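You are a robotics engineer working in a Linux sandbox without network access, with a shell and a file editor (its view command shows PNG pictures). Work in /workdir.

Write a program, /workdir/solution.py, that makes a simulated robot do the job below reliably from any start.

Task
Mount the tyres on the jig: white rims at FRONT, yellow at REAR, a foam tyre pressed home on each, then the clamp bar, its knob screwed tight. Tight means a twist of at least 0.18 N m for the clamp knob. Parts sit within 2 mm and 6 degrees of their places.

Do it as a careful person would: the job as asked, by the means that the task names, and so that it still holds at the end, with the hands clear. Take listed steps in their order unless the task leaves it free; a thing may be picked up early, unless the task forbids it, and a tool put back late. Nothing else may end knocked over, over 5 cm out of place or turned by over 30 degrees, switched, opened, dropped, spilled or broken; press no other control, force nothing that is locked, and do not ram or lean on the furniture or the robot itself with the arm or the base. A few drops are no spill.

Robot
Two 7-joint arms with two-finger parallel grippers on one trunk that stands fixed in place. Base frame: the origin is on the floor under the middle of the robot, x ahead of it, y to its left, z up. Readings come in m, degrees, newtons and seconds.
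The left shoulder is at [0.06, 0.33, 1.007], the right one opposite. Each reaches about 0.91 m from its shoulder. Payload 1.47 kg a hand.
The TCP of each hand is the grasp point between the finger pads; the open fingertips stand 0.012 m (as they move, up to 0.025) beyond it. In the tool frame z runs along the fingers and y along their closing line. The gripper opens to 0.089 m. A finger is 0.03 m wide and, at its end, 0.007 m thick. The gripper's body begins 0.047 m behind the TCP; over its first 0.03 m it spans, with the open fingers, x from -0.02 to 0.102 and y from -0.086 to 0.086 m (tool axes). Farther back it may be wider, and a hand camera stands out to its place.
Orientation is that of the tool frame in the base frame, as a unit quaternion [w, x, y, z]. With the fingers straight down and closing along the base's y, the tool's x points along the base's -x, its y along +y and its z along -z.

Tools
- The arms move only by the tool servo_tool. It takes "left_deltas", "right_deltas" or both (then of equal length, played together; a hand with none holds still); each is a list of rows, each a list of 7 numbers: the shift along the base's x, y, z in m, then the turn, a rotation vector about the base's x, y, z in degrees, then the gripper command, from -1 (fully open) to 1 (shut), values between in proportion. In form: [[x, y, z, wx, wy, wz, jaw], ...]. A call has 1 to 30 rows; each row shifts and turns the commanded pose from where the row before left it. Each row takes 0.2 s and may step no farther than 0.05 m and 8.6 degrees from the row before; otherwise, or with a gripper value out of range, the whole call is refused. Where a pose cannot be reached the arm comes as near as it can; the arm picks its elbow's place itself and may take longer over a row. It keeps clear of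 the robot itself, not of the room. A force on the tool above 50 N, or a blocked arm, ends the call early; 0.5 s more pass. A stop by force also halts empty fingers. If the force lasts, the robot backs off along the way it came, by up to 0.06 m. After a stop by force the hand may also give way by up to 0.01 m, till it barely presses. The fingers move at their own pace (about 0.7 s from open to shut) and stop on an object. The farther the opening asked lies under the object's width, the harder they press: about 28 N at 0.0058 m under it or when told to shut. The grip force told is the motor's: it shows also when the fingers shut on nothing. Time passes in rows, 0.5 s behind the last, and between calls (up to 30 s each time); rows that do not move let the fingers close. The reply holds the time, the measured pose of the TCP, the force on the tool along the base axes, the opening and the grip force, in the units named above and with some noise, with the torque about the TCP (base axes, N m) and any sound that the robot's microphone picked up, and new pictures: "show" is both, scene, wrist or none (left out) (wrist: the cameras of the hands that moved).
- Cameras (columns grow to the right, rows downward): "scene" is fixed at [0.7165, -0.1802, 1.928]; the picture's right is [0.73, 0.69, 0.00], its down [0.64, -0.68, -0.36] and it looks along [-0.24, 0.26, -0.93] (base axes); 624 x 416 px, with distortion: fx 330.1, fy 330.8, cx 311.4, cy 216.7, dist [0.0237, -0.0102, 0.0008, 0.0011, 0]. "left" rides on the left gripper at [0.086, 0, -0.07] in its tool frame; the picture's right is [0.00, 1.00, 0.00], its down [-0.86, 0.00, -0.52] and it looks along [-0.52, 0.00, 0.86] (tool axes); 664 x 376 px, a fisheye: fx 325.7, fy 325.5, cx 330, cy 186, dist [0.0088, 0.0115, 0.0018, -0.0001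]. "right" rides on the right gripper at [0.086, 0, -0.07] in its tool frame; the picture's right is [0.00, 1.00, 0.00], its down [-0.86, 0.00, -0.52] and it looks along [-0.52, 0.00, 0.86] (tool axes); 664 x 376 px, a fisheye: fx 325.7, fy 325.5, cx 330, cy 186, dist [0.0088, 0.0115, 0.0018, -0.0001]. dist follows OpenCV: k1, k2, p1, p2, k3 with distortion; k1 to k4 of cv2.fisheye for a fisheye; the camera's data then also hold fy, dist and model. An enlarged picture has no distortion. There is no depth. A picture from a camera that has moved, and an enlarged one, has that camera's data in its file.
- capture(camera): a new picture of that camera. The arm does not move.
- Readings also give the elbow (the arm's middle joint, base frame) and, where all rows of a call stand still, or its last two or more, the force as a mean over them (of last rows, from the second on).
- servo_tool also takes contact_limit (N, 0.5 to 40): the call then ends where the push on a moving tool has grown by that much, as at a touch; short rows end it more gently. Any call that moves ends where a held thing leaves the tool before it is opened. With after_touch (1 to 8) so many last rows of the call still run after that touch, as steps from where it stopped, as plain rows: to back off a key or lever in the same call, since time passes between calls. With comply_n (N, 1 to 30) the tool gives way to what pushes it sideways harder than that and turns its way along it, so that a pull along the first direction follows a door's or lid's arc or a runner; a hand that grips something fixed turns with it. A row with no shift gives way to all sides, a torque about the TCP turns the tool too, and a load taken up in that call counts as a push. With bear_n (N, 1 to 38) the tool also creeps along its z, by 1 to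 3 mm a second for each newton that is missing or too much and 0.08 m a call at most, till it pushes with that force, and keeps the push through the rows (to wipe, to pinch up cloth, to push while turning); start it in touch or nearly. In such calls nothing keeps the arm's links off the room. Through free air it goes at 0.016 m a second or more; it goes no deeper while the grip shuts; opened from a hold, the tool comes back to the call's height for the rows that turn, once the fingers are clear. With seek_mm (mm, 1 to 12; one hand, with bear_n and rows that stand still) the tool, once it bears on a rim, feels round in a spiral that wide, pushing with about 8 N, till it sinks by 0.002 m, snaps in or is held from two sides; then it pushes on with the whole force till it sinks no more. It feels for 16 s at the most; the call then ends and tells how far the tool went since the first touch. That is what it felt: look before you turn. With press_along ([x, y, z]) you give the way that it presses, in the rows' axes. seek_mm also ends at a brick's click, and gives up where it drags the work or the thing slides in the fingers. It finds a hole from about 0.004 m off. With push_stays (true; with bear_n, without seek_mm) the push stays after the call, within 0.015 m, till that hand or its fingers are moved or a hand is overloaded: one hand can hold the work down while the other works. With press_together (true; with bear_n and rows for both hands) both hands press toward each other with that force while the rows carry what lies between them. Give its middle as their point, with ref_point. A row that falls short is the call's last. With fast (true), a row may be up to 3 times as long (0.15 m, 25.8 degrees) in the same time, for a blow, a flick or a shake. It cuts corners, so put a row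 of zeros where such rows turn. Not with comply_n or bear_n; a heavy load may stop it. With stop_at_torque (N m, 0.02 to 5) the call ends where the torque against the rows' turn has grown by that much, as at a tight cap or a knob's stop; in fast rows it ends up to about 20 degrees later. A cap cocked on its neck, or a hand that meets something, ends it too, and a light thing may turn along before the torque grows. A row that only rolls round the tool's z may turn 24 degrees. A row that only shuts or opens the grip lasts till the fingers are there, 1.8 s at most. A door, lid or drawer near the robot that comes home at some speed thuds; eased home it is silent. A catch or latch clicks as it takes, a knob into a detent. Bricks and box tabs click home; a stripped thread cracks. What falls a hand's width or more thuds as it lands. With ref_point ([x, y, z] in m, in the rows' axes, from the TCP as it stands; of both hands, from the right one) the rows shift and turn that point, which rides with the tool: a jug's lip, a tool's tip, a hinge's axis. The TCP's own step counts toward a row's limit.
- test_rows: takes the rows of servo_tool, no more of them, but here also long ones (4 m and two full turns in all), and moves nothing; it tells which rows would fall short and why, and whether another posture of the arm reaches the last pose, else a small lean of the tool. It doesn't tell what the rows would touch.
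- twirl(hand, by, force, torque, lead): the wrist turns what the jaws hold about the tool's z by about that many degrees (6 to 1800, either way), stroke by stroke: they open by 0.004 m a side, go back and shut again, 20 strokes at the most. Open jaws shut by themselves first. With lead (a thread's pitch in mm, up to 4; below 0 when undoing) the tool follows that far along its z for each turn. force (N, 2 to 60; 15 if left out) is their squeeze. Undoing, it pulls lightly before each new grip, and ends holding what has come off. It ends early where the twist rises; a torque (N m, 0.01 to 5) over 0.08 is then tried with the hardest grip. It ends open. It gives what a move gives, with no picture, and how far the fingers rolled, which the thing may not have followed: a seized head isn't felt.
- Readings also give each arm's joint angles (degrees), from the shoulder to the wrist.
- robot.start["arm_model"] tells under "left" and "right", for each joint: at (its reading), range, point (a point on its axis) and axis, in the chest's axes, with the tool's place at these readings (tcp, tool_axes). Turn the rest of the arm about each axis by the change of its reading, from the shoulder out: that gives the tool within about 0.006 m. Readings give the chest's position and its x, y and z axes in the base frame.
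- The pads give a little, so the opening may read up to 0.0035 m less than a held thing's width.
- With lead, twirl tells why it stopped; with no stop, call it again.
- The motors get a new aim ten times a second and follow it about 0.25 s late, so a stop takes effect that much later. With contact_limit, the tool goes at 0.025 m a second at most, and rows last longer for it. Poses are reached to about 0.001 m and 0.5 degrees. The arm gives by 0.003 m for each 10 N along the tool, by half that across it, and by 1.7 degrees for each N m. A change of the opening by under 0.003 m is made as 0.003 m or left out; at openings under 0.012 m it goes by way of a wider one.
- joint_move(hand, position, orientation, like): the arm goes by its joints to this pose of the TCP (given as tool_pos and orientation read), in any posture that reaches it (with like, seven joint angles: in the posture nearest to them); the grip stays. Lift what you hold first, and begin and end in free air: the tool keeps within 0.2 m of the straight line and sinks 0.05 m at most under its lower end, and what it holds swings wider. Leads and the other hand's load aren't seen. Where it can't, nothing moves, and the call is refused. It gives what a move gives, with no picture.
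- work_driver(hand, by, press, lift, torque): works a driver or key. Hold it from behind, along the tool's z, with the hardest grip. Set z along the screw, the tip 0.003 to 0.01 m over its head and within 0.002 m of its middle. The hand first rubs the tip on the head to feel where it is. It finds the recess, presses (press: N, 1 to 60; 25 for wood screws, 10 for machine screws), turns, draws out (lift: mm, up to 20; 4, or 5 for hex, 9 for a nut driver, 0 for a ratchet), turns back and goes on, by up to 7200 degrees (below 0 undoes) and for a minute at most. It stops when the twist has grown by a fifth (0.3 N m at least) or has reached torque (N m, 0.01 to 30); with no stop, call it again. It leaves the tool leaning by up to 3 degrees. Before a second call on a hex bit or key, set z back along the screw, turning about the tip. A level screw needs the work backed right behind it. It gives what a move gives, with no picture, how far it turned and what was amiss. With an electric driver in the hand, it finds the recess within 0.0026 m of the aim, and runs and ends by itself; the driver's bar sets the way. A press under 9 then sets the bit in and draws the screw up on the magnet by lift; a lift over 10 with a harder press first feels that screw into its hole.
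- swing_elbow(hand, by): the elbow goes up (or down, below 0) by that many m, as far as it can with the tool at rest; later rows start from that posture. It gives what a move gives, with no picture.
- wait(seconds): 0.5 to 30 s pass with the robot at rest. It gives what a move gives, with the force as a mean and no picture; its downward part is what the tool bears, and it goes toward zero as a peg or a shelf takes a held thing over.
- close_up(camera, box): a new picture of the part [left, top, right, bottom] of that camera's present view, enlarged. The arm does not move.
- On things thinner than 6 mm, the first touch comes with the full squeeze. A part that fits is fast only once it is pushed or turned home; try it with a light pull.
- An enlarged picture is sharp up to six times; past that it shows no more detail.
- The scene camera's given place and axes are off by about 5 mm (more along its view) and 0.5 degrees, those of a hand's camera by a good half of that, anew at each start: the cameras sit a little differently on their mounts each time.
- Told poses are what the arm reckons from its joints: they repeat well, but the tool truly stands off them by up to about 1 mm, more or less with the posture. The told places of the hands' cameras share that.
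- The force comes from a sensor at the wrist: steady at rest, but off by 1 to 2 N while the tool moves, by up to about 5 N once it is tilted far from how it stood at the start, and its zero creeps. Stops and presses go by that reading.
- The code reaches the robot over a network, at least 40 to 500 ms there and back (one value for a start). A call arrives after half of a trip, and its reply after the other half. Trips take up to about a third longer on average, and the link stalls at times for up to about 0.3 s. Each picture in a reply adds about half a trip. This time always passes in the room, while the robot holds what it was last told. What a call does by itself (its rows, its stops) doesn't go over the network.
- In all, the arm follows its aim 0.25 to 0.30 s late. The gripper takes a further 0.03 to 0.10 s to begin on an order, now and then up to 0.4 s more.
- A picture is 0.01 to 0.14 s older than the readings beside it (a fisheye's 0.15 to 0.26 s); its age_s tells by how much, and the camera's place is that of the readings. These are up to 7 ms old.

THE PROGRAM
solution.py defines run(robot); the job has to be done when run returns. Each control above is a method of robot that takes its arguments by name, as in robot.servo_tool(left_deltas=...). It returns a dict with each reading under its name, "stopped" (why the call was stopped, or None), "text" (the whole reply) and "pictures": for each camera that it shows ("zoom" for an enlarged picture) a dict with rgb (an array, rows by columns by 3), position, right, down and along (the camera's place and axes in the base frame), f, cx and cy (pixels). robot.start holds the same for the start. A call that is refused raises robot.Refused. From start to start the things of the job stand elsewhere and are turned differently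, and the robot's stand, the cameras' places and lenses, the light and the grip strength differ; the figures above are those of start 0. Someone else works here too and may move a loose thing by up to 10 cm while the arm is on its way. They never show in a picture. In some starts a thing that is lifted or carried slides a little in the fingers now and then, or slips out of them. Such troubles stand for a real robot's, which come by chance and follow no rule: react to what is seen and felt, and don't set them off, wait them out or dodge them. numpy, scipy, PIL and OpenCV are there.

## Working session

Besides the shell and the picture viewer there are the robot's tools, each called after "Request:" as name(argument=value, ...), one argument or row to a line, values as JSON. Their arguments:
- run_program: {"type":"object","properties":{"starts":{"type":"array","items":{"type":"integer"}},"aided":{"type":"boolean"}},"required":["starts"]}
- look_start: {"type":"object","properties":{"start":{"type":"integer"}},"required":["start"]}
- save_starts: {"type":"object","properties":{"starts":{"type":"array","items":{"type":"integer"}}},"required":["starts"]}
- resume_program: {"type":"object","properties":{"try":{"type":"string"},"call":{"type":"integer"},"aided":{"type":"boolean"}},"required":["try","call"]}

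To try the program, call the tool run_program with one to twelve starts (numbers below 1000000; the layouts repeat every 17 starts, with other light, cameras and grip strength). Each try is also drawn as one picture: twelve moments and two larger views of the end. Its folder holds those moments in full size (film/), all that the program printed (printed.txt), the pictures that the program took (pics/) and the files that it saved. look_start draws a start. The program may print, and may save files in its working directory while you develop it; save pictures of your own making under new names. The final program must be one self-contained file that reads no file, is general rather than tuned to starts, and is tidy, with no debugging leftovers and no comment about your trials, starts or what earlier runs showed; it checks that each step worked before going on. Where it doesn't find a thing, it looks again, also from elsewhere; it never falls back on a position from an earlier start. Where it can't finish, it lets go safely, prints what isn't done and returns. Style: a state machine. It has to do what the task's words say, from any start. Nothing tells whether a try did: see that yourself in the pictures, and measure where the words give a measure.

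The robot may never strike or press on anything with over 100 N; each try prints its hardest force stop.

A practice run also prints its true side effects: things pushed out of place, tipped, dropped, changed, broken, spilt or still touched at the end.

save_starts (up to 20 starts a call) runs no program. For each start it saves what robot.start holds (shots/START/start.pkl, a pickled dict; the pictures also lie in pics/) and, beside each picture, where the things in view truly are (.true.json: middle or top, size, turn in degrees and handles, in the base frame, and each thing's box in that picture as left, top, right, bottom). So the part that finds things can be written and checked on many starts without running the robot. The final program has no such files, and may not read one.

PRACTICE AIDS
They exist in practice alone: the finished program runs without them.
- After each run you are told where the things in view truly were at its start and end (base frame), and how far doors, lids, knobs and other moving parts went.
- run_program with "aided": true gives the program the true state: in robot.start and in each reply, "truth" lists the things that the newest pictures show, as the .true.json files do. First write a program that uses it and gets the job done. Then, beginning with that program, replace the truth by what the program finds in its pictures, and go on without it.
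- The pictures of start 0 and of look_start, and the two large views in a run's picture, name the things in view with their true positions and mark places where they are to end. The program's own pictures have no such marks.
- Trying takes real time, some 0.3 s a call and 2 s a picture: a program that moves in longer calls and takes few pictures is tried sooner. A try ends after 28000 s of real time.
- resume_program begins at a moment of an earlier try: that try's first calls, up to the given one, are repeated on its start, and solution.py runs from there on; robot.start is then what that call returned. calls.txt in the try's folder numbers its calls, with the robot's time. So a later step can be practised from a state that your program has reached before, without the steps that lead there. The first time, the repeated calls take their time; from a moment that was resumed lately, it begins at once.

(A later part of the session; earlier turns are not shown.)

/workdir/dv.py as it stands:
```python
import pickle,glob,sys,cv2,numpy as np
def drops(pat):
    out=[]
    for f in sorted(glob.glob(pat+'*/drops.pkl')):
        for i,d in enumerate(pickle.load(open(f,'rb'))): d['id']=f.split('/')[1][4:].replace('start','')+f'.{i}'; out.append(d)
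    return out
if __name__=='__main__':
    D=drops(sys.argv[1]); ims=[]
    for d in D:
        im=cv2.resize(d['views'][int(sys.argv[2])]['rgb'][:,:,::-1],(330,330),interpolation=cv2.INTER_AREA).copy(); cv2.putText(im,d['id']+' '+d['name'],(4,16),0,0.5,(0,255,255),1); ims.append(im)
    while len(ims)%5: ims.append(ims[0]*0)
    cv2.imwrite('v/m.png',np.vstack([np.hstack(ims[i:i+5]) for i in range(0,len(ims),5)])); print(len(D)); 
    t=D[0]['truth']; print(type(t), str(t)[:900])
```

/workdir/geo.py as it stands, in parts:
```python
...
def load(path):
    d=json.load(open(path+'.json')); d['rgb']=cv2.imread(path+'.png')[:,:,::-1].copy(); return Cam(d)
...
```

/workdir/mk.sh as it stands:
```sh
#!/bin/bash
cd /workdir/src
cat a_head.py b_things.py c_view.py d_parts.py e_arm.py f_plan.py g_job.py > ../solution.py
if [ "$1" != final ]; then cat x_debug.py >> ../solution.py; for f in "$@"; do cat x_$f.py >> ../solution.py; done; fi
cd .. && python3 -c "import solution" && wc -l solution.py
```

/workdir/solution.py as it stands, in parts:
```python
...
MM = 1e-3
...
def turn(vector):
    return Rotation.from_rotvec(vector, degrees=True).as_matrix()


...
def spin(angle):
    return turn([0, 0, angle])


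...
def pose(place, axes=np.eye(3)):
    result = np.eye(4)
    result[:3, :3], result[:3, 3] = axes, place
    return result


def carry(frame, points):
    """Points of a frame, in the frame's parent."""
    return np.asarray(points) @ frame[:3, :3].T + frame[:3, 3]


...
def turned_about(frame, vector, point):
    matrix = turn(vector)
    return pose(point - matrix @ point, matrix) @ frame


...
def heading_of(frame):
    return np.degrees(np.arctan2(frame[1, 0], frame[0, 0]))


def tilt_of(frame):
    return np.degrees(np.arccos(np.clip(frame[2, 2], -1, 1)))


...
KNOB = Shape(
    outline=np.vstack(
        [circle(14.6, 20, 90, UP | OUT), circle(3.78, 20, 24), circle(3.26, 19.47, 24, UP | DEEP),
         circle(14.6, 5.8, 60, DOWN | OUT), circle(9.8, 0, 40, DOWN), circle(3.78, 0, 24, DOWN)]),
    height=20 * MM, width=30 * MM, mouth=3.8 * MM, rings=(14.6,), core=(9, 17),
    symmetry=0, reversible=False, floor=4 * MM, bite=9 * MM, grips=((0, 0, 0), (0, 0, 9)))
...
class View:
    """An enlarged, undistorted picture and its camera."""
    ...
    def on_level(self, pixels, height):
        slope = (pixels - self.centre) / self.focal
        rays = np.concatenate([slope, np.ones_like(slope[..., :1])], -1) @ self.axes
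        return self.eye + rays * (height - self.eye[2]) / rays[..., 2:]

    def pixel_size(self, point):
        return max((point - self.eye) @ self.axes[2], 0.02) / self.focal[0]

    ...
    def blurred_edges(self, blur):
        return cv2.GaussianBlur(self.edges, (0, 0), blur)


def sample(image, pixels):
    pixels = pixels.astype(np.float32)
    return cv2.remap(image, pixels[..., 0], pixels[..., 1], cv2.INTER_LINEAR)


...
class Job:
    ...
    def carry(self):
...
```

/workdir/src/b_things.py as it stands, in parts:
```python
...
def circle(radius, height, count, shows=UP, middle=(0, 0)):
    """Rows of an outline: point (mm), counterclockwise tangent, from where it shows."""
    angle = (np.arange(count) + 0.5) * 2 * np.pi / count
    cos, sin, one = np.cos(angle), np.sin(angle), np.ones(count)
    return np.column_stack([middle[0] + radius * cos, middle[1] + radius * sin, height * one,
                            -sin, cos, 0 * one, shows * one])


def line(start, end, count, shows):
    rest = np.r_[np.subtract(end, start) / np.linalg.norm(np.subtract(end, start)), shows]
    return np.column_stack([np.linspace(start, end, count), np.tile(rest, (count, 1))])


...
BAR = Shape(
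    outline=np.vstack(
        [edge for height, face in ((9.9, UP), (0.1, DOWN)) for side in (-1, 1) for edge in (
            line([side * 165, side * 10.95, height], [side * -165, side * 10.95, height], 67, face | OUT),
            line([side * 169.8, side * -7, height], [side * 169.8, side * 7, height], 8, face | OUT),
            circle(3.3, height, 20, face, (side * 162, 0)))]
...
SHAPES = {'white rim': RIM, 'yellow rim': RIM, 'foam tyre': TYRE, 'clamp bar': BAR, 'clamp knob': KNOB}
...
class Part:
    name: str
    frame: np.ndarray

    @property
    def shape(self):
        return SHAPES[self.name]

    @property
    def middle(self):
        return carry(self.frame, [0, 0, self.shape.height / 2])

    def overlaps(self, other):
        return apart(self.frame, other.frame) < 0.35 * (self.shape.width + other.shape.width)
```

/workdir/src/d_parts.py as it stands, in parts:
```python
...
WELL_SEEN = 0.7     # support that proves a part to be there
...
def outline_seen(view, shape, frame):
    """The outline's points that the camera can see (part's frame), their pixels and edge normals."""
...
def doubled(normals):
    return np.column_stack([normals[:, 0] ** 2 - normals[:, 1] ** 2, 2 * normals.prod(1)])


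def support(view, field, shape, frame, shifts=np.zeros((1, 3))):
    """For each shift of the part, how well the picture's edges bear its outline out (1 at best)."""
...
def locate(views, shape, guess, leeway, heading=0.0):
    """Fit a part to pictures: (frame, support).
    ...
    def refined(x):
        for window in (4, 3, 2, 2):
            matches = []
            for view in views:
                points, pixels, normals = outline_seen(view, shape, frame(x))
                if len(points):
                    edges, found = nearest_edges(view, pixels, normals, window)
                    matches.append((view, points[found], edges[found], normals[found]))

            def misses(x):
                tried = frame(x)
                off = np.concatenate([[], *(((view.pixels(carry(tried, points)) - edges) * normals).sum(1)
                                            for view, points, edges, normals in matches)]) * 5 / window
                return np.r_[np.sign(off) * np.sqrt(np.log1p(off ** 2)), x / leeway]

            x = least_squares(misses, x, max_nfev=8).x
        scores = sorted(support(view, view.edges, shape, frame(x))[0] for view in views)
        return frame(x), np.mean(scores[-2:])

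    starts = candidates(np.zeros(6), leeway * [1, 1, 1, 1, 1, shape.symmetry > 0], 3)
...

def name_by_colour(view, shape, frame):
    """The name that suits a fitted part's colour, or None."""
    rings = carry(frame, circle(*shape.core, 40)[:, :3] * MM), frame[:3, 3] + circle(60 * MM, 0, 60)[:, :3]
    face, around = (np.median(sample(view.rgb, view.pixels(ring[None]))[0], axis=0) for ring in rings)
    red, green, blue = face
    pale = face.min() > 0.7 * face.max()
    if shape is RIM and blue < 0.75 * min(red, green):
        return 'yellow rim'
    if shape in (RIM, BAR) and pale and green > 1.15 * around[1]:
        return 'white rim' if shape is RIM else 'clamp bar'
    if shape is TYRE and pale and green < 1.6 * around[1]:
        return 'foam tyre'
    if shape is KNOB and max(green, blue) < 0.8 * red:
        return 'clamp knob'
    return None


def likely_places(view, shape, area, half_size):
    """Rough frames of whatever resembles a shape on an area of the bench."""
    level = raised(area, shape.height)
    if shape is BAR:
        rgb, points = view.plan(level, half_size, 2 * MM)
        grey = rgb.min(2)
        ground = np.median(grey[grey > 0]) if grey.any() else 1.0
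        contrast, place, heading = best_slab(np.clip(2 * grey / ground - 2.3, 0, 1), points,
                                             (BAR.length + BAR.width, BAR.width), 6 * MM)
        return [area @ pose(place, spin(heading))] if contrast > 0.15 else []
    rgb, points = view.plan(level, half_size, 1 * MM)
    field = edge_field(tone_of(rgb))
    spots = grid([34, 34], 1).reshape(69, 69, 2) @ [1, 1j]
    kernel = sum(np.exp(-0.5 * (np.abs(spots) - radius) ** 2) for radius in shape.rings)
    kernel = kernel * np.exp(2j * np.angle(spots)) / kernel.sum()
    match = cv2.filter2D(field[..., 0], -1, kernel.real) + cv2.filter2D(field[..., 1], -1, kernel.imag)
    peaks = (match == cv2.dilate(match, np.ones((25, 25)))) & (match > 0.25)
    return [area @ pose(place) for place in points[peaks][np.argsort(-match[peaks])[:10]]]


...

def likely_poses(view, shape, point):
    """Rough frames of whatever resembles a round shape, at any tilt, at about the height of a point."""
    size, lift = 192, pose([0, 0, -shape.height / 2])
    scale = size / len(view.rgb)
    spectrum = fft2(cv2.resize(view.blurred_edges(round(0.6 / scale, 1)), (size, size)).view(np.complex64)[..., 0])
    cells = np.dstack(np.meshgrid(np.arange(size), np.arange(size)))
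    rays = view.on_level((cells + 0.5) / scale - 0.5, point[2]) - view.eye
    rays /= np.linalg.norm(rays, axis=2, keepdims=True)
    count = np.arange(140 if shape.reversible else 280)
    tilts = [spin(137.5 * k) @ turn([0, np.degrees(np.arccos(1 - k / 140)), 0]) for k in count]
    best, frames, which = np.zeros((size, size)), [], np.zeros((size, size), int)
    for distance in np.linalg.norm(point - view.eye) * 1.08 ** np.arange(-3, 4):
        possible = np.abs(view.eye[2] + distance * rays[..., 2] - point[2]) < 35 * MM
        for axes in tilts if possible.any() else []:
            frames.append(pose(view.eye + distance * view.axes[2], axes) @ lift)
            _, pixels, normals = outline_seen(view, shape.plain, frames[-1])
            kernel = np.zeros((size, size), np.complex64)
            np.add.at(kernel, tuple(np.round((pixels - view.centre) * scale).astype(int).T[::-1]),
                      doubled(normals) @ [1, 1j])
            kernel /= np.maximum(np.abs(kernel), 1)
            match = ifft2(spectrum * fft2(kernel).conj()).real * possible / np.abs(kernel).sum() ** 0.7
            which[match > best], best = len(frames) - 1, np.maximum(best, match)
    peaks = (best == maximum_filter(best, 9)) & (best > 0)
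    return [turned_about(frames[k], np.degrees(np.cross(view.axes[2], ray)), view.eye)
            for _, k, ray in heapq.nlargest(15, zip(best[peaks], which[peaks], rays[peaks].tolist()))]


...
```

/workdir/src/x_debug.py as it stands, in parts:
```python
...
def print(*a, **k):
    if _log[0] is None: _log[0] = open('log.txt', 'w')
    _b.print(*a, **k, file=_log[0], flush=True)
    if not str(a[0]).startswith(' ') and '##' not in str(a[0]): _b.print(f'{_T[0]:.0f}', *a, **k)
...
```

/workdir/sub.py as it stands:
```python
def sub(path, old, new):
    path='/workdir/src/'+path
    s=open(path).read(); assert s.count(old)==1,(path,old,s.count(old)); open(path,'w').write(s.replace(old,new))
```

View /workdir/v/m.png

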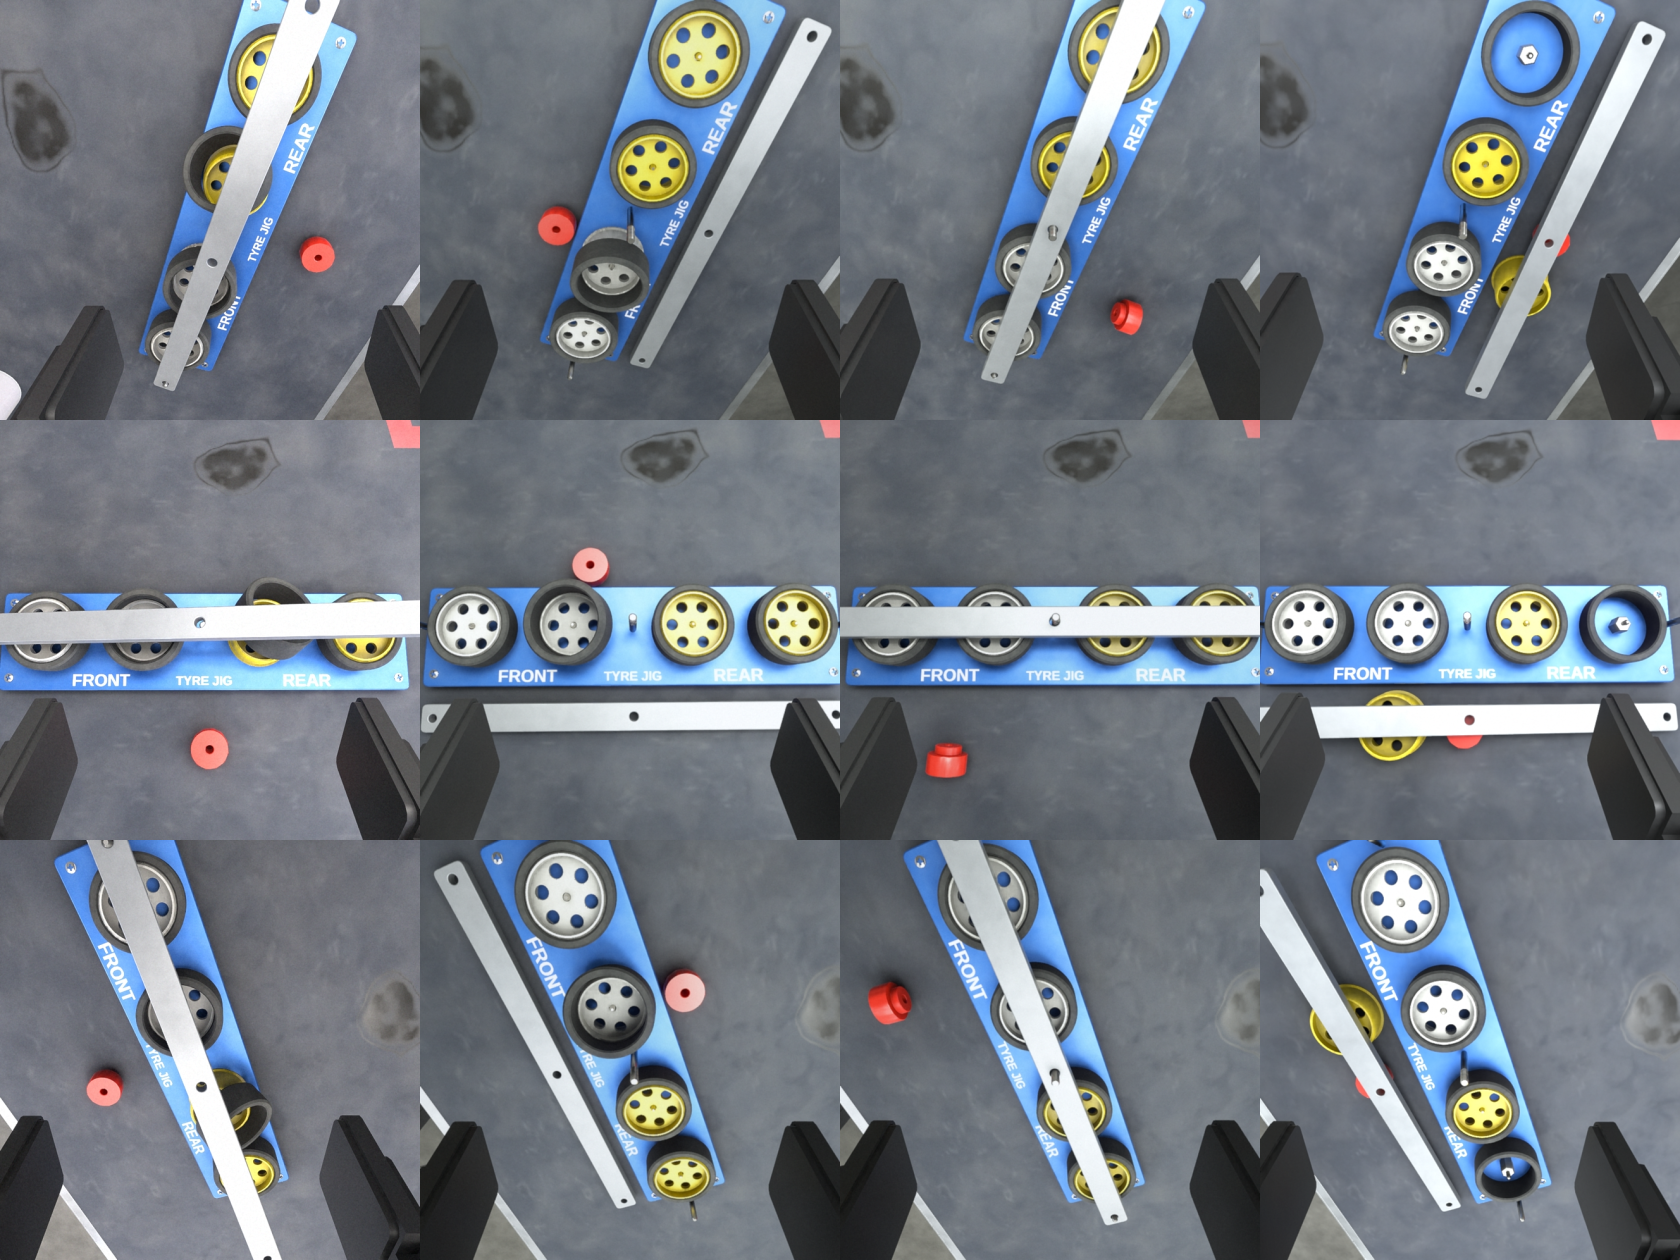

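```bash
cd /workdir; cat sub.py; cat kin.py | head -60; python3 - <<'E'
import json,glob,pickle
from dv import drops
seen={}
for f in glob.glob('shots/*/pics/*scene.true.json')+glob.glob('shots/*/*scene.true.json'):
    T=json.load(open(f)); T=T if isinstance(T,list) else T.get('things',T)
    j=[t for t in T if 'jig' in t['name']]
    for t in T:
        if 'centre' in t and j: seen.setdefault(t['name'],[]).append((round(t['centre'][0]-j[0]['centre'][0],3),round(t['centre'][1]-j[0]['centre'][1],3),t.get('foot_top_z',[0,0])[1],t['size']))
import numpy as np
for k,v in seen.items():
    a=np.array([x[:3] for x in v]); print(k,len(v),a.min(0),a.max(0),v[0][3])
s=pickle.load(open(glob.glob('shots/*/start.pkl')[0],'rb'))
for j in s['arm_model']['left']['joints'] if 'joints' in s['arm_model']['left'] else []: print(j)
E
```

```text
def sub(path, old, new):
    path='/workdir/src/'+path
    s=open(path).read(); assert s.count(old)==1,(path,old,s.count(old)); open(path,'w').write(s.replace(old,new))
import numpy as np, pickle
from scipy.spatial.transform import Rotation as Rot
def rodr(a,t):
    K=np.array([[0,-a[2],a[1]],[a[2],0,-a[0]],[-a[1],a[0],0]]); return np.eye(3)+np.sin(t)*K+(1-np.cos(t))*K@K
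class Kin:
    def __init__(s,start,hand):
        m=start['arm_model'][hand]; s.at=np.array(m['at']); s.rng=np.array(m['range']); s.pt=np.array(m['point']); s.ax=np.array(m['axis']); s.ax/=np.linalg.norm(s.ax,axis=1,keepdims=True)
        s.tcp=np.array(m['tcp']); s.Rt=np.array(m['tool_axes']).T; s.chest=np.array(start['chest position'])
    def fk(s,q):
        R=np.eye(3); t=np.zeros(3); P=[];A=[]
        for i in range(7):
            P.append(R@s.pt[i]+t+s.chest); A.append(R@s.ax[i])
            Q=rodr(s.ax[i],np.radians(q[i]-s.at[i])); t=t+R@(s.pt[i]-Q@s.pt[i]); R=R@Q
        return R@s.tcp+t+s.chest, R@s.Rt, np.array(P), np.array(A)
    def ik(s,p,R,q0,it=100):
        q=np.array(q0,float)
        for _ in range(it):
            pp,RR,P,A=s.fk(q); e=np.r_[p-pp,0.3*Rot.from_matrix(R@RR.T).as_rotvec()]
            if np.linalg.norm(e)<1e-5: break
            J=np.vstack([np.cross(A,pp-P).T,0.3*A.T])
            dq=J.T@np.linalg.solve(J@J.T+1e-4*np.eye(6),e)
            dq*=min(1,0.3/np.abs(dq).max())
            q=np.clip(q+np.degrees(dq),s.rng[:,0],s.rng[:,1])
        return q,np.linalg.norm(e)
DOWN = np.array([[-1.,0,0],[0,1,0],[0,0,-1]])
def down(yaw=0., pitch=0.):
    return Rot.from_euler('z', yaw, degrees=True).as_matrix() @ Rot.from_euler('y', pitch, degrees=True).as_matrix() @ DOWN
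if __name__=='__main__':
    np.set_printoptions(precision=4,suppress=True,linewidth=150)
    st=pickle.load(open('shots/0/start.pkl','rb'))
    for h in ('left','right'):
        k=Kin(st,h); p,R,P,A=k.fk(np.zeros(7)); print(h,p,R,P,A,sep='\n')
    k=Kin(st,'left')
    print(k.fk([-143.9, -61.8, 94.1, 37.1, 67.8, 122.0, 175.6])[0])
    for z in (0.83,0.85,0.88,0.92,0.96,1.0,1.05):
        q=np.array([0,30,0,90,0,60,90.])
        for r in np.arange(0.6,0.76,0.002):
            q2,e=k.ik(np.array([0.06+r,0.33,z]),down(90),q,300)
            if e>2e-4: break
            q=q2
        print(z,round(r-0.002,3),q)
```

```bash
cd /workdir; ls shots | head -30; ls shots/0 shots/0/pics; python3 - <<'E'
import json,glob,pickle
import numpy as np
seen={}
for f in glob.glob('shots/*/pics/*scene*.true.json'):
    T=json.load(open(f))
    if isinstance(T,dict): 
        k=[k for k in T if isinstance(T[k],list)]; T=T[k[0]]
    j=[t for t in T if 'jig' in t['name']]
    if not seen: print(T[:2],[t['name'] for t in T])
    for t in T:
        c=t.get('centre') or t.get('top') or t.get('middle')
        if c and j:
            jc=j[0].get('centre') or j[0].get('top') or j[0].get('middle')
            seen.setdefault(t['name'],[]).append((round(c[0]-jc[0],3),round(c[1]-jc[1],3),t.get('foot_top_z',[0,0])[1],t['size']))
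for k,v in seen.items():
    a=np.array([x[:3] for x in v]); print(k,len(v),a.min(0),a.max(0),v[0][3])
s=pickle.load(open('shots/0/start.pkl','rb'))
print(s['arm_model']['left'])
E
```

```text
0
1
10
11
12
13
14
15
16
2
3
4
5
6
7
8
9
shots/0:
pics
start.pkl

shots/0/pics:
000_left.json
000_left.png
000_left.true.json
000_right.json
000_right.png
000_right.true.json
000_scene.json
000_scene.png
000_scene.true.json
[{'name': 'white rim', 'centre': [0.481, 0.198, 0.833], 'size': [0.054, 0.054, 0.026], 'yaw': -97.0, 'tilt': 0, 'foot_top_z': [0.82, 0.846], 'box': [284, 168, 301, 186]}, {'name': 'white rim', 'centre': [0.618, 0.301, 0.833], 'size': [0.054, 0.054, 0.026], 'yaw': -18.0, 'tilt': 0, 'foot_top_z': [0.82, 0.846], 'box': [330, 140, 347, 159]}] ['white rim', 'white rim', 'yellow rim', 'yellow rim', 'clamp bar', 'foam tyre', 'foam tyre', 'foam tyre', 'foam tyre', 'clamp knob', 'lid', 'fuel bottle']
[{'name': 'white rim', 'centre': [0.604, 0.356, 0.833], 'size': [0.054, 0.054, 0.026], 'yaw': -100.0, 'tilt': 0, 'foot_top_z': [0.82, 0.846], 'box': [436, 267, 465, 295]}, {'name': 'white rim', 'centre': [0.492, 0.456, 0.833], 'size': [0.054, 0.054, 0.026], 'yaw': -74.0, 'tilt': 0, 'foot_top_z': [0.82, 0.846], 'box': [468, 206, 496, 233]}] ['white rim', 'white rim', 'yellow rim', 'yellow rim', 'clamp bar', 'foam tyre', 'foam tyre', 'foam tyre', 'foam tyre', 'clamp knob']
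[{'name': 'white rim', 'centre': [0.457, 0.034, 0.833], 'size': [0.054, 0.054, 0.026], 'yaw': -102.0, 'tilt': 0, 'foot_top_z': [0.82, 0.846], 'box': [306, 168, 326, 190]}, {'name': 'white rim', 'centre': [0.411, 0.24, 0.833], 'size': [0.054, 0.054, 0.026], 'yaw': -60.0, 'tilt': 0, 'foot_top_z': [0.82, 0.846], 'box': [319, 97, 338, 119]}] ['white rim', 'white rim', 'yellow rim', 'yellow rim', 'clamp bar', 'foam tyre', 'foam tyre', 'foam tyre', 'foam tyre', 'clamp knob', 'lid', 'fuel bottle', 'lid']
[{'name': 'white rim', 'centre': [0.582, 0.209, 0.833], 'size': [0.054, 0.054, 0.026], 'yaw': -81.0, 'tilt': 0, 'foot_top_z': [0.82, 0.846], 'box': [296, 307, 318, 332]}, {'name': 'white rim', 'centre': [0.481, 0.282, 0.833], 'size': [0.054, 0.054, 0.026], 'yaw': -53.0, 'tilt': 0, 'foot_top_z': [0.82, 0.846], 'box': [348, 313, 371, 337]}] ['white rim', 'white rim', 'yellow rim', 'yellow rim', 'clamp bar', 'foam tyre', 'foam tyre', 'foam tyre', 'foam tyre', 'clamp knob', 'lid']
[{'name': 'white rim', 'centre': [0.655, 0.282, 0.833], 'size': [0.054, 0.054, 0.026], 'yaw': -73.0, 'tilt': 0, 'foot_top_z': [0.82, 0.846], 'box': [174, 126, 202, 153]}, {'name': 'white rim', 'centre': [0.532, 0.388, 0.833], 'size': [0.054, 0.054, 0.026], 'yaw': -54.0, 'tilt': 0, 'foot_top_z': [0.82, 0.846], 'box': [124, 185, 152, 211]}] ['white rim', 'white rim', 'yellow rim', 'yellow rim', 'clamp bar', 'foam tyre', 'foam tyre', 'foam tyre', 'foam tyre', 'clamp knob', 'red plug', 'front foam wheel', 'front left steering knuckle', 'pinion gear', 'exhaust coupler', 'clutch shoe']
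[{'name': 'white rim', 'centre': [0.69, 0.355, 0.833], 'size': [0.054, 0.054, 0.026], 'yaw': -86.0, 'tilt': 0, 'foot_top_z': [0.82, 0.846], 'box': [404, 230, 422, 248]}, {'name': 'white rim', 'centre': [0.59, 0.433, 0.833], 'size': [0.054, 0.054, 0.026], 'yaw': -57.0, 'tilt': 0, 'foot_top_z': [0.82, 0.846], 'box': [397, 194, 415, 212]}] ['white rim', 'white rim', 'yellow rim', 'yellow rim', 'clamp bar', 'foam tyre', 'foam tyre', 'foam tyre', 'foam tyre', 'clamp knob', 'red plug']
[{'name': 'white rim', 'centre': [0.682, 0.25, 0.833], 'size': [0.054, 0.054, 0.026], 'yaw': -79.0, 'tilt': 0, 'foot_top_z': [0.82, 0.846], 'box': [438, 253, 467, 281]}, {'name': 'white rim', 'centre': [0.504, 0.338, 0.833], 'size': [0.054, 0.054, 0.026], 'yaw': -46.0, 'tilt': 0, 'foot_top_z': [0.82, 0.846], 'box': [433, 163, 460, 189]}] ['white rim', 'white rim', 'yellow rim', 'yellow rim', 'clamp bar', 'foam tyre', 'foam tyre', 'foam tyre', 'foam tyre', 'clamp knob']
[{'name': 'white rim', 'centre': [0.629, 0.196, 0.833], 'size': [0.054, 0.054, 0.026], 'yaw': -84.0, 'tilt': 0, 'foot_top_z': [0.82, 0.846], 'box': [355, 333, 381, 360]}, {'name': 'white rim', 'centre': [0.507, 0.297, 0.833], 'size': [0.054, 0.054, 0.026], 'yaw': -79.0, 'tilt': 0, 'foot_top_z': [0.82, 0.846], 'box': [420, 301, 448, 328]}] ['white rim', 'white rim', 'yellow rim', 'yellow rim', 'clamp bar', 'foam tyre', 'foam tyre', 'foam tyre', 'foam tyre', 'clamp knob']
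[{'name': 'white rim', 'centre': [0.645, 0.297, 0.833], 'size': [0.054, 0.054, 0.026], 'yaw': -82.0, 'tilt': 0, 'foot_top_z': [0.82, 0.846], 'box': [236, 98, 262, 125]}, {'name': 'white rim', 'centre': [0.497, 0.404, 0.833], 'size': [0.054, 0.054, 0.026], 'yaw': -43.0, 'tilt': 0, 'foot_top_z': [0.82, 0.846], 'box': [148, 116, 176, 143]}] ['white rim', 'white rim', 'yellow rim', 'yellow rim', 'clamp bar', 'foam tyre', 'foam tyre', 'foam tyre', 'foam tyre', 'clamp knob']
[{'name': 'white rim', 'centre': [0.633, 0.179, 0.833], 'size': [0.054, 0.054, 0.026], 'yaw': -106.0, 'tilt': 0, 'foot_top_z': [0.82, 0.846], 'box': [429, 236, 457, 262]}, {'name': 'white rim', 'centre': [0.441, 0.297, 0.833], 'size': [0.054, 0.054, 0.026], 'yaw': -60.0, 'tilt': 0, 'foot_top_z': [0.82, 0.846], 'box': [428, 130, 455, 157]}] ['white rim', 'white rim', 'yellow rim', 'yellow rim', 'clamp bar', 'foam tyre', 'foam tyre', 'foam tyre', 'foam tyre', 'clamp knob', 'lid']
[{'name': 'white rim', 'centre': [0.728, 0.291, 0.833], 'size': [0.054, 0.054, 0.026], 'yaw': -61.0, 'tilt': 0, 'foot_top_z': [0.82, 0.846], 'box': [400, 228, 417, 245]}, {'name': 'white rim', 'centre': [0.549, 0.392, 0.833], 'size': [0.054, 0.054, 0.026], 'yaw': -36.0, 'tilt': 0, 'foot_top_z': [0.82, 0.846], 'box': [379, 177, 394, 193]}] ['white rim', 'white rim', 'yellow rim', 'yellow rim', 'clamp bar', 'foam tyre', 'foam tyre', 'foam tyre', 'foam tyre', 'clamp knob']
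[{'name': 'white rim', 'centre': [0.757, 0.299, 0.833], 'size': [0.054, 0.054, 0.026], 'yaw': -74.0, 'tilt': 0, 'foot_top_z': [0.82, 0.846], 'box': [368, 322, 389, 343]}, {'name': 'white rim', 'centre': [0.601, 0.386, 0.833], 'size': [0.054, 0.054, 0.026], 'yaw': -38.0, 'tilt': 0, 'foot_top_z': [0.82, 0.846], 'box': [402, 266, 424, 286]}] ['white rim', 'white rim', 'yellow rim', 'yellow rim', 'clamp bar', 'foam tyre', 'foam tyre', 'foam tyre', 'foam tyre', 'clamp knob']
[{'name': 'white rim', 'centre': [0.714, 0.233, 0.833], 'size': [0.054, 0.054, 0.026], 'yaw': -100.0, 'tilt': 0, 'foot_top_z': [0.82, 0.846], 'box': [397, 246, 416, 263]}, {'name': 'white rim', 'centre': [0.572, 0.357, 0.833], 'size': [0.054, 0.054, 0.026], 'yaw': -59.0, 'tilt': 0, 'foot_top_z': [0.82, 0.846], 'box': [395, 190, 412, 208]}] ['white rim', 'white rim', 'yellow rim', 'yellow rim', 'clamp bar', 'foam tyre', 'foam tyre', 'foam tyre', 'foam tyre', 'clamp knob', 'receiver cover']
[{'name': 'white rim', 'centre': [0.544, 0.228, 0.833], 'size': [0.054, 0.054, 0.026], 'yaw': -61.0, 'tilt': 0, 'foot_top_z': [0.82, 0.846], 'box': [389, 153, 411, 175]}, {'name': 'white rim', 'centre': [0.423, 0.344, 0.833], 'size': [0.054, 0.054, 0.026], 'yaw': -55.0, 'tilt': 0, 'foot_top_z': [0.82, 0.846], 'box': [368, 93, 389, 116]}] ['white rim', 'white rim', 'yellow rim', 'yellow rim', 'clamp bar', 'foam tyre', 'foam tyre', 'foam tyre', 'foam tyre', 'clamp knob', 'lid']
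[{'name': 'white rim', 'centre': [0.6, 0.195, 0.833], 'size': [0.054, 0.054, 0.026], 'yaw': -67.0, 'tilt': 0, 'foot_top_z': [0.82, 0.846], 'box': [366, 321, 390, 343]}, {'name': 'white rim', 'centre': [0.452, 0.299, 0.833], 'size': [0.054, 0.054, 0.026], 'yaw': -29.0, 'tilt': 0, 'foot_top_z': [0.82, 0.846], 'box': [428, 281, 451, 304]}] ['white rim', 'white rim', 'yellow rim', 'yellow rim', 'clamp bar', 'foam tyre', 'foam tyre', 'foam tyre', 'foam tyre', 'clamp knob']
[{'name': 'white rim', 'centre': [0.635, 0.333, 0.833], 'size': [0.054, 0.054, 0.026], 'yaw': -66.0, 'tilt': 0, 'foot_top_z': [0.82, 0.846], 'box': [248, 127, 267, 147]}, {'name': 'white rim', 'centre': [0.542, 0.472, 0.833], 'size': [0.054, 0.054, 0.026], 'yaw': -58.0, 'tilt': 0, 'foot_top_z': [0.82, 0.846], 'box': [190, 130, 210, 150]}] ['white rim', 'white rim', 'yellow rim', 'yellow rim', 'clamp bar', 'foam tyre', 'foam tyre', 'foam tyre', 'foam tyre', 'clamp knob', 'red plug']
[{'name': 'white rim', 'centre': [0.645, 0.334, 0.833], 'size': [0.054, 0.054, 0.026], 'yaw': -88.0, 'tilt': 0, 'foot_top_z': [0.82, 0.846], 'box': [181, 188, 209, 215]}, {'name': 'white rim', 'centre': [0.534, 0.446, 0.833], 'size': [0.054, 0.054, 0.026], 'yaw': -55.0, 'tilt': 0, 'foot_top_z': [0.82, 0.846], 'box': [156, 261, 184, 288]}] ['white rim', 'white rim', 'yellow rim', 'yellow rim', 'clamp bar', 'foam tyre', 'foam tyre', 'foam tyre', 'foam tyre', 'clamp knob', 'receiver cover']
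{'at': [-26.69, -13.59, -17.24, 100.47, -3.84, 92.59, 136.32], 'range': [[-175.0, 175.0], [-116.0, 118.0], [-175.0, 175.0], [-3.0, 181.0], [-175.0, 175.0], [-95.0, 178.0], [-175.0, 175.0]], 'point': [[0.06, 0.33, 0.0], [0.06, 0.33, 0.0], [-0.0015, 0.2991, 0.2848], [0.0351, 0.3349, 0.2966], [0.2764, 0.5726, 0.3889], [0.2764, 0.5726, 0.3889], [0.3315, 0.6248, 0.2918]], 'axis': [[0.0, 0.0, -1.0], [-0.4491, 0.8935, 0.0], [0.2099, 0.1055, -0.972], [-0.6863, 0.7239, -0.0696], [-0.7229, -0.6896, -0.0441], [-0.6901, 0.7237, -0.0027], [-0.001, 0.0027, 1.0]], 'slides': [False, False, False, False, False, False, False], 'tcp': [0.3317, 0.6244, 0.142], 'tool_axes': [[-1.0, 0.0006, -0.001], [0.0006, 1.0, -0.0027], [0.001, -0.0027, -1.0]]}
```

View /workdir/start0/pics/000_scene.png

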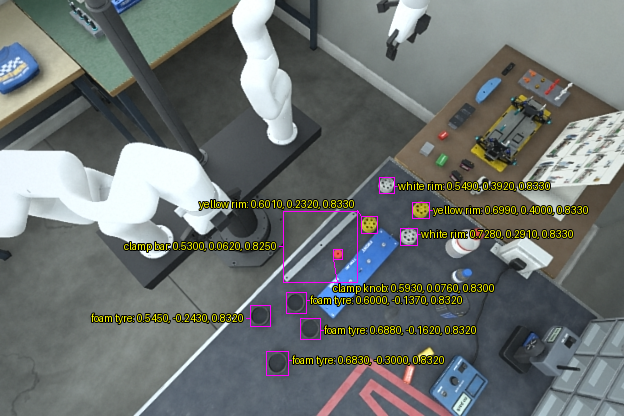

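```bash
cd /workdir; python3 - <<'E'
import json,glob,pickle
import numpy as np
J={0:(685,80),1:(635,130),2:(635,80),3:(585,80),4:(635,130),5:(535,-70),6:(635,-20),7:(585,-20),8:(585,130),9:(585,-20),10:(735,80),11:(685,130),12:(535,30),13:(635,30),14:(635,80),15:(685,30),16:(585,-20)}
seen={}
for s in range(17):
  for f in glob.glob(f'shots/{s}/pics/*scene*.true.json'):
    T=json.load(open(f))
    if isinstance(T,dict): T=[v for v in T.values() if isinstance(v,list)][0]
    for t in T:
        if 'centre' in t: seen.setdefault(t['name'],[]).append((round(t['centre'][0]-J[s][0]/1e3,3),round(t['centre'][1]-J[s][1]/1e3,3),t.get('foot_top_z',[0,0])[1],t['size']))
for k,v in seen.items():
    a=np.array([x[:3] for x in v]); print(k,len(v),a.min(0),a.max(0),v[0][3])
E
```

```text
Traceback (most recent call last):
  File "<stdin>", line 10, in <module>
KeyError: 'size'
```

```bash
cd /workdir; python3 - <<'E'
import json,glob,pickle
import numpy as np
J={0:(685,80),1:(635,130),2:(635,80),3:(585,80),4:(635,130),5:(535,-70),6:(635,-20),7:(585,-20),8:(585,130),9:(585,-20),10:(735,80),11:(685,130),12:(535,30),13:(635,30),14:(635,80),15:(685,30),16:(585,-20)}
seen={}
for s in range(17):
  for f in glob.glob(f'shots/{s}/pics/*scene*.true.json'):
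    T=json.load(open(f))
    if isinstance(T,dict): T=[v for v in T.values() if isinstance(v,list)][0]
    for t in T:
        if 'centre' in t: seen.setdefault(t['name'],[]).append((round(t['centre'][0]-J[s][0]/1e3,3),round(t['centre'][1]-J[s][1]/1e3,3),t.get('foot_top_z',[0,t['centre'][2]])[1],t.get('size')))
for k,v in seen.items():
    a=np.array([x[:3] for x in v]); print(k,len(v),a.min(0),a.max(0),v[0][3])
E
```

```text
white rim 34 [-0.144  0.104  0.846] [0.048 0.342 0.846] [0.054, 0.054, 0.026]
yellow rim 34 [-0.132  0.121  0.846] [0.054 0.358 0.846] [0.054, 0.054, 0.026]
clamp bar 17 [-0.173 -0.073  0.83 ] [-0.141  0.07   0.83 ] [0.34, 0.022, 0.01]
foam tyre 68 [-0.155 -0.38   0.844] [ 0.05  -0.136  0.844] [0.062, 0.062, 0.024]
clamp knob 17 [-0.118 -0.106  0.84 ] [0.052 0.094 0.84 ] [0.03, 0.03, 0.02]
receiver cover 2 [-0.13   0.593  0.763] [-0.13   0.593  0.763] [0.047, 0.037, 0.024]
red plug 3 [-0.07  -0.823  0.832] [-0.07  -0.823  0.832] [0.012, 0.012, 0.042]
front foam wheel 1 [ 0.131 -0.557  0.881] [ 0.131 -0.557  0.881] [0.061, 0.061, 0.026]
front left steering knuckle 1 [ 0.139 -0.552  0.85 ] [ 0.139 -0.552  0.85 ] None
pinion gear 1 [ 0.169 -0.691  0.829] [ 0.169 -0.691  0.829] [0.009, 0.009, 0.009]
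exhaust coupler 1 [ 0.17  -0.615  0.847] [ 0.17  -0.615  0.847] [0.018, 0.018, 0.027]
clutch shoe 1 [ 0.182 -0.734  0.825] [ 0.182 -0.734  0.825] [0.023, 0.023, 0.005]
lid 6 [0.185 0.21  0.911] [0.245 0.29  0.991] [0.03, 0.03, 0.016]
fuel bottle 2 [0.185 0.29  0.988] [0.185 0.29  0.988] [0.068, 0.068, 0.168]
```

```bash
cd /workdir; python3 - <<'E'
from sub import sub
s=open('src/d_parts.py').read()
a=s.index('def name_by_colour'); b=s.index('def likely_places')
s=s[:a]+'''def has_colour(name, rgb, ground):
    """Which pixels have a part's colour; ground is the bench's brightness."""
    red, green, blue = np.moveaxis(rgb, -1, 0)
    if name == 'yellow rim':
        return blue < 0.72 * np.minimum(red, green)
    if name == 'clamp knob':
        return np.maximum(green, blue) < 0.8 * red
    grey = rgb.min(-1) > 0.72 * rgb.max(-1)
    return grey & (green < 1.6 * ground if name == 'foam tyre' else green > 1.15 * ground)


def name_by_colour(view, shape, frame):
    """The name that suits a fitted part's colour, or None."""
    rings = carry(frame, circle(*shape.core, 40)[:, :3] * MM), frame[:3, 3] + circle(60 * MM, 0, 60)[:, :3]
    face, around = (np.median(sample(view.rgb, view.pixels(ring[None]))[0], axis=0) for ring in rings)
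    return next((name for name in SHAPES if SHAPES[name] is shape and has_colour(name, face, around[1])), None)


'''+s[b:]
a=s.index('def likely_poses')
s=s[:a]+'''def likely_poses(view, name, point):
    """Rough frames of whatever resembles a round part, at any tilt, at about the height of a point."""
    shape, size = SHAPES[name].plain, 192
    scale = size / len(view.rgb)
    spectrum = fft2(cv2.resize(view.blurred_edges(round(0.6 / scale, 1)), (size, size)).view(np.complex64)[..., 0])
    rgb = cv2.resize(view.rgb, (size, size), interpolation=cv2.INTER_AREA)
    coloured = maximum_filter(has_colour(name, rgb, np.median(rgb[..., 1])), 5)
    cells = np.dstack(np.meshgrid(np.arange(size), np.arange(size)))
    rays = view.on_level((cells + 0.5) / scale - 0.5, point[2]) - view.eye
    rays /= np.linalg.norm(rays, axis=2, keepdims=True)
    count = np.arange(140 if shape.reversible else 280)
    tilts = [spin(137.5 * k) @ turn([0, np.degrees(np.arccos(1 - k / 140)), 0]) for k in count]
    best, frames, which = np.zeros((size, size)), [], np.zeros((size, size), int)
    for distance in np.linalg.norm(point - view.eye) * 1.08 ** np.arange(-3, 4):
        possible = coloured & (np.abs(view.eye[2] + distance * rays[..., 2] - point[2]) < 35 * MM)
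        for axes in tilts if possible.any() else []:
            frames.append(pose(view.eye + distance * view.axes[2], axes) @ pose([0, 0, -shape.height / 2]))
            _, pixels, normals = outline_seen(view, shape, frames[-1])
            kernel = np.zeros((size, size), np.complex64)
            np.add.at(kernel, tuple(np.round((pixels - view.centre) * scale).astype(int).T[::-1]),
                      doubled(normals) @ [1, 1j])
            kernel /= np.maximum(np.abs(kernel), 1)
            match = ifft2(spectrum * fft2(kernel).conj()).real * possible / np.abs(kernel).sum() ** 0.7
            which[match > best], best = len(frames) - 1, np.maximum(best, match)
    peaks = (best == maximum_filter(best, 9)) & (best > 0)
    return [turned_about(frames[k], np.degrees(np.cross(view.axes[2], ray)), view.eye)
            for _, k, ray in heapq.nlargest(15, zip(best[peaks], which[peaks], rays[peaks].tolist()))]


def likely_bars(views, point):
    """Rough frames of the bar at any height, from where two cameras see its middle line."""
    lines = [(view.eye, carry(frame, [[-0.1, 0, BAR.height], [0.1, 0, BAR.height]]) - view.eye)
             for view in views for frame in likely_places(view, BAR, pose(point), (0.3, 0.3))]
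    for (eye, sights), (other_eye, other_sights) in itertools.combinations(lines, 2):
        normal = np.cross(*other_sights)
        ends = eye + sights * ((other_eye - eye) @ normal / (sights @ normal))[:, None]
        if np.abs(ends[:, 2] - point[2]).max() < 0.08:
            x, y, z = ends[1] - ends[0]
            axes = spin(np.degrees(np.arctan2(y, x))) @ turn([0, -np.degrees(np.arctan2(z, np.hypot(x, y))), 0])
            yield pose(ends.mean(0), axes) @ pose([0, 0, -BAR.height])


def find_stray(views, name, point, known):
    """A part of this name, other than the known ones, that lies near a point at any tilt; or None."""
    shape = SHAPES[name]

    def is_new(frame):
        middle = Part(name, frame).middle
        return (any(name_by_colour(view, shape, frame) == name for view in views)
                and all(np.linalg.norm(other.middle - middle) > 15 * MM for other in known if other.shape is shape))

    def slid(view, frame):
        """A frame moved along one camera's line of sight to where all pictures bear it out best."""
        shifts = np.outer(np.linspace(-0.1, 0.1, 41), Part(name, frame).middle - view.eye)
        scores = sum(support(other, other.blurred_edges(3), shape.plain, frame, shifts) for other in views)
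        return scores.max(), pose(shifts[scores.argmax()]) @ frame

    if shape is BAR:
        fits = [locate(views, shape, guess, (25, 6, 12, 90, 5, 1.5), heading_of(guess))
                for guess in likely_bars(views, point)]
    else:
        guesses = [slid(view, frame) for view in views for frame in likely_poses(view, name, point)]
        guesses = heapq.nlargest(6, [guess for guess in guesses if is_new(guess[1])], key=lambda guess: guess[0])
        fits = [locate(views, shape.plain, frame, (4, 4, 4, 16, 16, 1)) for _, frame in guesses]
        fits = [locate(views, shape, frame, (1, 1, 1, 1, 1, 30)) for frame, _ in fits]
    for frame, score in sorted(fits, key=lambda fit: -fit[1]):
        if score > WELL_SEEN and is_new(frame):
            if shape.reversible and tilt_of(frame) > 90:
                frame = frame @ pose([0, 0, shape.height], turn([180, 0, 0]))
            return Part(name, frame, astray=True)
    return None
'''
open('src/d_parts.py','w').write(s)
sub('d_parts.py','''        scores = sorted(support(view, view.edges, shape, frame(x))[0] for view in views)
        return frame(x), np.mean(scores[-2:])
''','''        return frame(x), np.mean([support(view, view.edges, shape, frame(x)) for view in views])
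''')
sub('b_things.py','''    frame: np.ndarray

    @property''','''    frame: np.ndarray
    astray: bool = False    # it had to be searched for and may lie anyhow

    @property''')
sub('b_things.py','''    def overlaps(self''','''    @property
    def top(self):
        return carry(self.frame, self.shape.hull)[:, 2].max()

    def overlaps(self''')
E
./mk.sh; cat > ev3.py <<'E'
import sys,time; from dv import drops
import solution; from solution import *
from builtins import print
def mk(v):
    V=View.__new__(View); V.__dict__.update(v); return V
if __name__=='__main__':
  for d in drops(sys.argv[1]):
    if sys.argv[2:] and d['id'] not in sys.argv[2:]: continue
    V=[mk(v) for v in d['views']]; K=[Part(n,f) for n,f in d['known']]; t0=time.time()
    T=[t for t in d['truth'] if t['name']==d['name'] and all(np.linalg.norm(np.array(t['centre'][:2])-p.frame[:2,3])>0.008 for p in K if p.name==d['name'])]
    o=[]
    while True:
        p=find_stray(V,d['name'],np.r_[d['point'][:2],d['jig'][2,3]+0.02],K)
        if p is None: break
        K.append(p)
        t=min(T,key=lambda t:np.linalg.norm(p.middle-t['centre'])) if T else dict(centre=np.zeros(3),tilt=0); e=(p.middle-t['centre'])*1e3
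        sc=[round(float(support(v,v.edges,p.shape,p.frame)[0]),2) for v in V]
        o.append(f"{'FALSE ' if np.linalg.norm(e)>7 else ''}e{e} tilt {tilt_of(p.frame):.0f}/{t['tilt']} {sc}")
    print(d['id'],d['name'],f'{time.time()-t0:.0f}s',len(T),' | '.join(o),flush=True)
E
time python3 ev3.py runs/021
```

```text
1325 solution.py
34.0 foam tyre 8s 1 e[ 1.7 -1.3  0.9] tilt 3/3 [0.74, 0.82, 0.9]
34.1 foam tyre 12s 2 e[ 1.4  0.  -2.9] tilt 39/39 [0.84, 0.82, 0.82] | e[ 2.2 -0.  -2.9] tilt 2/3 [0.72, 0.76, 0.86]
34.2 clamp bar 10s 1 e[ 1.4 -1.6  2. ] tilt 10/11 [0.77, 0.89, 0.85]
35.0 foam tyre 10s 1 e[-1.7 -0.1  0.9] tilt 1/0 [0.76, 0.87, 0.78]
35.1 foam tyre 14s 2 e[-1.7  0.5  2.4] tilt 10/10 [0.8, 0.85, 0.88] | e[-1.7  0.2  1.8] tilt 0/0 [0.74, 0.84, 0.87]
35.2 foam tyre 9s 3 e[-0.9 -2.3 -2.9] tilt 1/0 [0.94, 0.83, 0.93]
35.3 clamp bar 10s 1 e[-2.1 -0.5  1.7] tilt 2/0 [0.95, 0.84, 0.93]
35.4 clamp knob 4s 1 
37.0 white rim 12s 1 e[ 2.6 -0.3  0. ] tilt 0/0 [0.94, 0.85, 0.93]
39.0 white rim 12s 1 e[-1.6 -0.6  1.3] tilt 11/11 [0.94, 0.96, 0.91]
39.1 yellow rim 10s 1 e[-1.3 -0.1  1. ] tilt 26/26 [0.98, 0.98, 0.95]
40.0 white rim 12s 1 e[0.3 1.7 1.9] tilt 0/0 [0.92, 0.91, 0.91]
40.1 white rim 12s 1 e[0.1 1.8 1.7] tilt 0/0 [0.93, 0.91, 0.93]
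40.2 yellow rim 12s 1 e[-0.   2.5  2.4] tilt 25/26 [0.79, 0.93, 0.95]
40.3 foam tyre 9s 1 e[ 0.7  1.1 -6.9] tilt 20/0 [0.65, 0.73, 0.76]
40.4 foam tyre 14s 2 e[ 0.2  2.2 -3.5] tilt 8/0 [0.73, 0.88, 0.8] | e[-1.5  1.2 -2.3] tilt 1/0 [0.74, 0.73, 0.85]
40.5 clamp bar 10s 1 e[-1.9  1.3 -2.8] tilt 7/7 [0.95, 0.78, 0.94]
44.0 yellow rim 12s 1 e[-0.5 -1.5  0.7] tilt 11/11 [0.97, 0.96, 0.95]
44.1 yellow rim 12s 1 e[-0.5 -1.2  1.1] tilt 0/0 [0.96, 0.97, 0.98]
44.2 foam tyre 9s 1 e[-1.1 -2.2  0.5] tilt 21/22 [0.81, 0.85, 0.84]
real	3m32.649s
user	3m30.754s
sys	0m0.835s
```

```bash
cd /workdir; python3 - <<'E'
from sub import sub
sub('d_parts.py','''np.median(rgb[..., 1])), 5)''','''np.median(rgb[..., 1])),
                              int(shape.width / view.pixel_size(point) * scale))''')
E
./mk.sh; cat > t16.py <<'E'
import sys; from dv import drops
from ev3 import mk
import solution; from solution import *
from builtins import print
d=[d for d in drops('runs/021') if d['id']=='35.4'][0]
V=[mk(v) for v in d['views']]; pt=np.r_[d['point'][:2],d['jig'][2,3]+0.02]
t=[t for t in d['truth'] if t['name']==d['name']][0]; print(t)
for v in V:
    print([( (Part('clamp knob',f).middle*1e3).round().tolist(), f[:3,2].round(2).tolist()) for f in likely_poses(v,'clamp knob',pt)][:3])
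g=pose(np.array(t['centre'])+[-0.002,0,0.001], spin(0)@turn([0,-90,0]))@pose([0,0,-0.01])
f,s=locate(V,KNOB.plain,g,(4,4,4,16,16,1)); print(Part('clamp knob',f).middle*1e3,f[:3,2].round(2).tolist(),[round(float(support(v,v.edges,KNOB,f)[0]),2) for v in V],[name_by_colour(v,KNOB,f) for v in V])
ims=[]
for v in V:
    c=v.pixels(Part('clamp knob',f).middle).astype(int); k=5; r=50
    im=cv2.resize(v.rgb[c[1]-r:c[1]+r,c[0]-r:c[0]+r,::-1],None,fx=k,fy=k,interpolation=cv2.INTER_CUBIC); raw=im.copy()
    for p in outline_seen(v,KNOB,f)[1]: cv2.circle(im,tuple(((p-c+r+0.5)*k).astype(int).tolist()),1,(0,255,0),-1)
    ims.append(np.vstack([raw,im]))
cv2.imwrite('v/m.png',np.hstack(ims))
E
python3 t16.py
```

```text
1326 solution.py
{'name': 'clamp knob', 'centre': [0.533, 0.213, 0.835], 'size': [0.03, 0.03, 0.02], 'yaw': 86.0, 'tilt': 90, 'foot_top_z': [0.815, 0.855]}
[([557.0, 177.0, 880.0], [0.12, -0.46, 0.88]), ([549.0, 192.0, 828.0], [-0.44, 0.56, 0.7]), ([532.0, 188.0, 834.0], [-0.14, -0.77, -0.62])]
[([541.0, 197.0, 883.0], [0.25, 0.04, 0.97]), ([510.0, 214.0, 823.0], [1.0, -0.04, -0.03]), ([531.0, 192.0, 839.0], [-0.17, -0.95, -0.27])]
[([556.0, 218.0, 875.0], [-0.99, 0.12, -0.01]), ([528.0, 217.0, 867.0], [0.91, -0.15, -0.39])]
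[531.3 213.9 836.5] [-1.0, 0.07, 0.01] [0.7, 0.58, 0.75] ['clamp knob', 'clamp knob', 'clamp knob']
```

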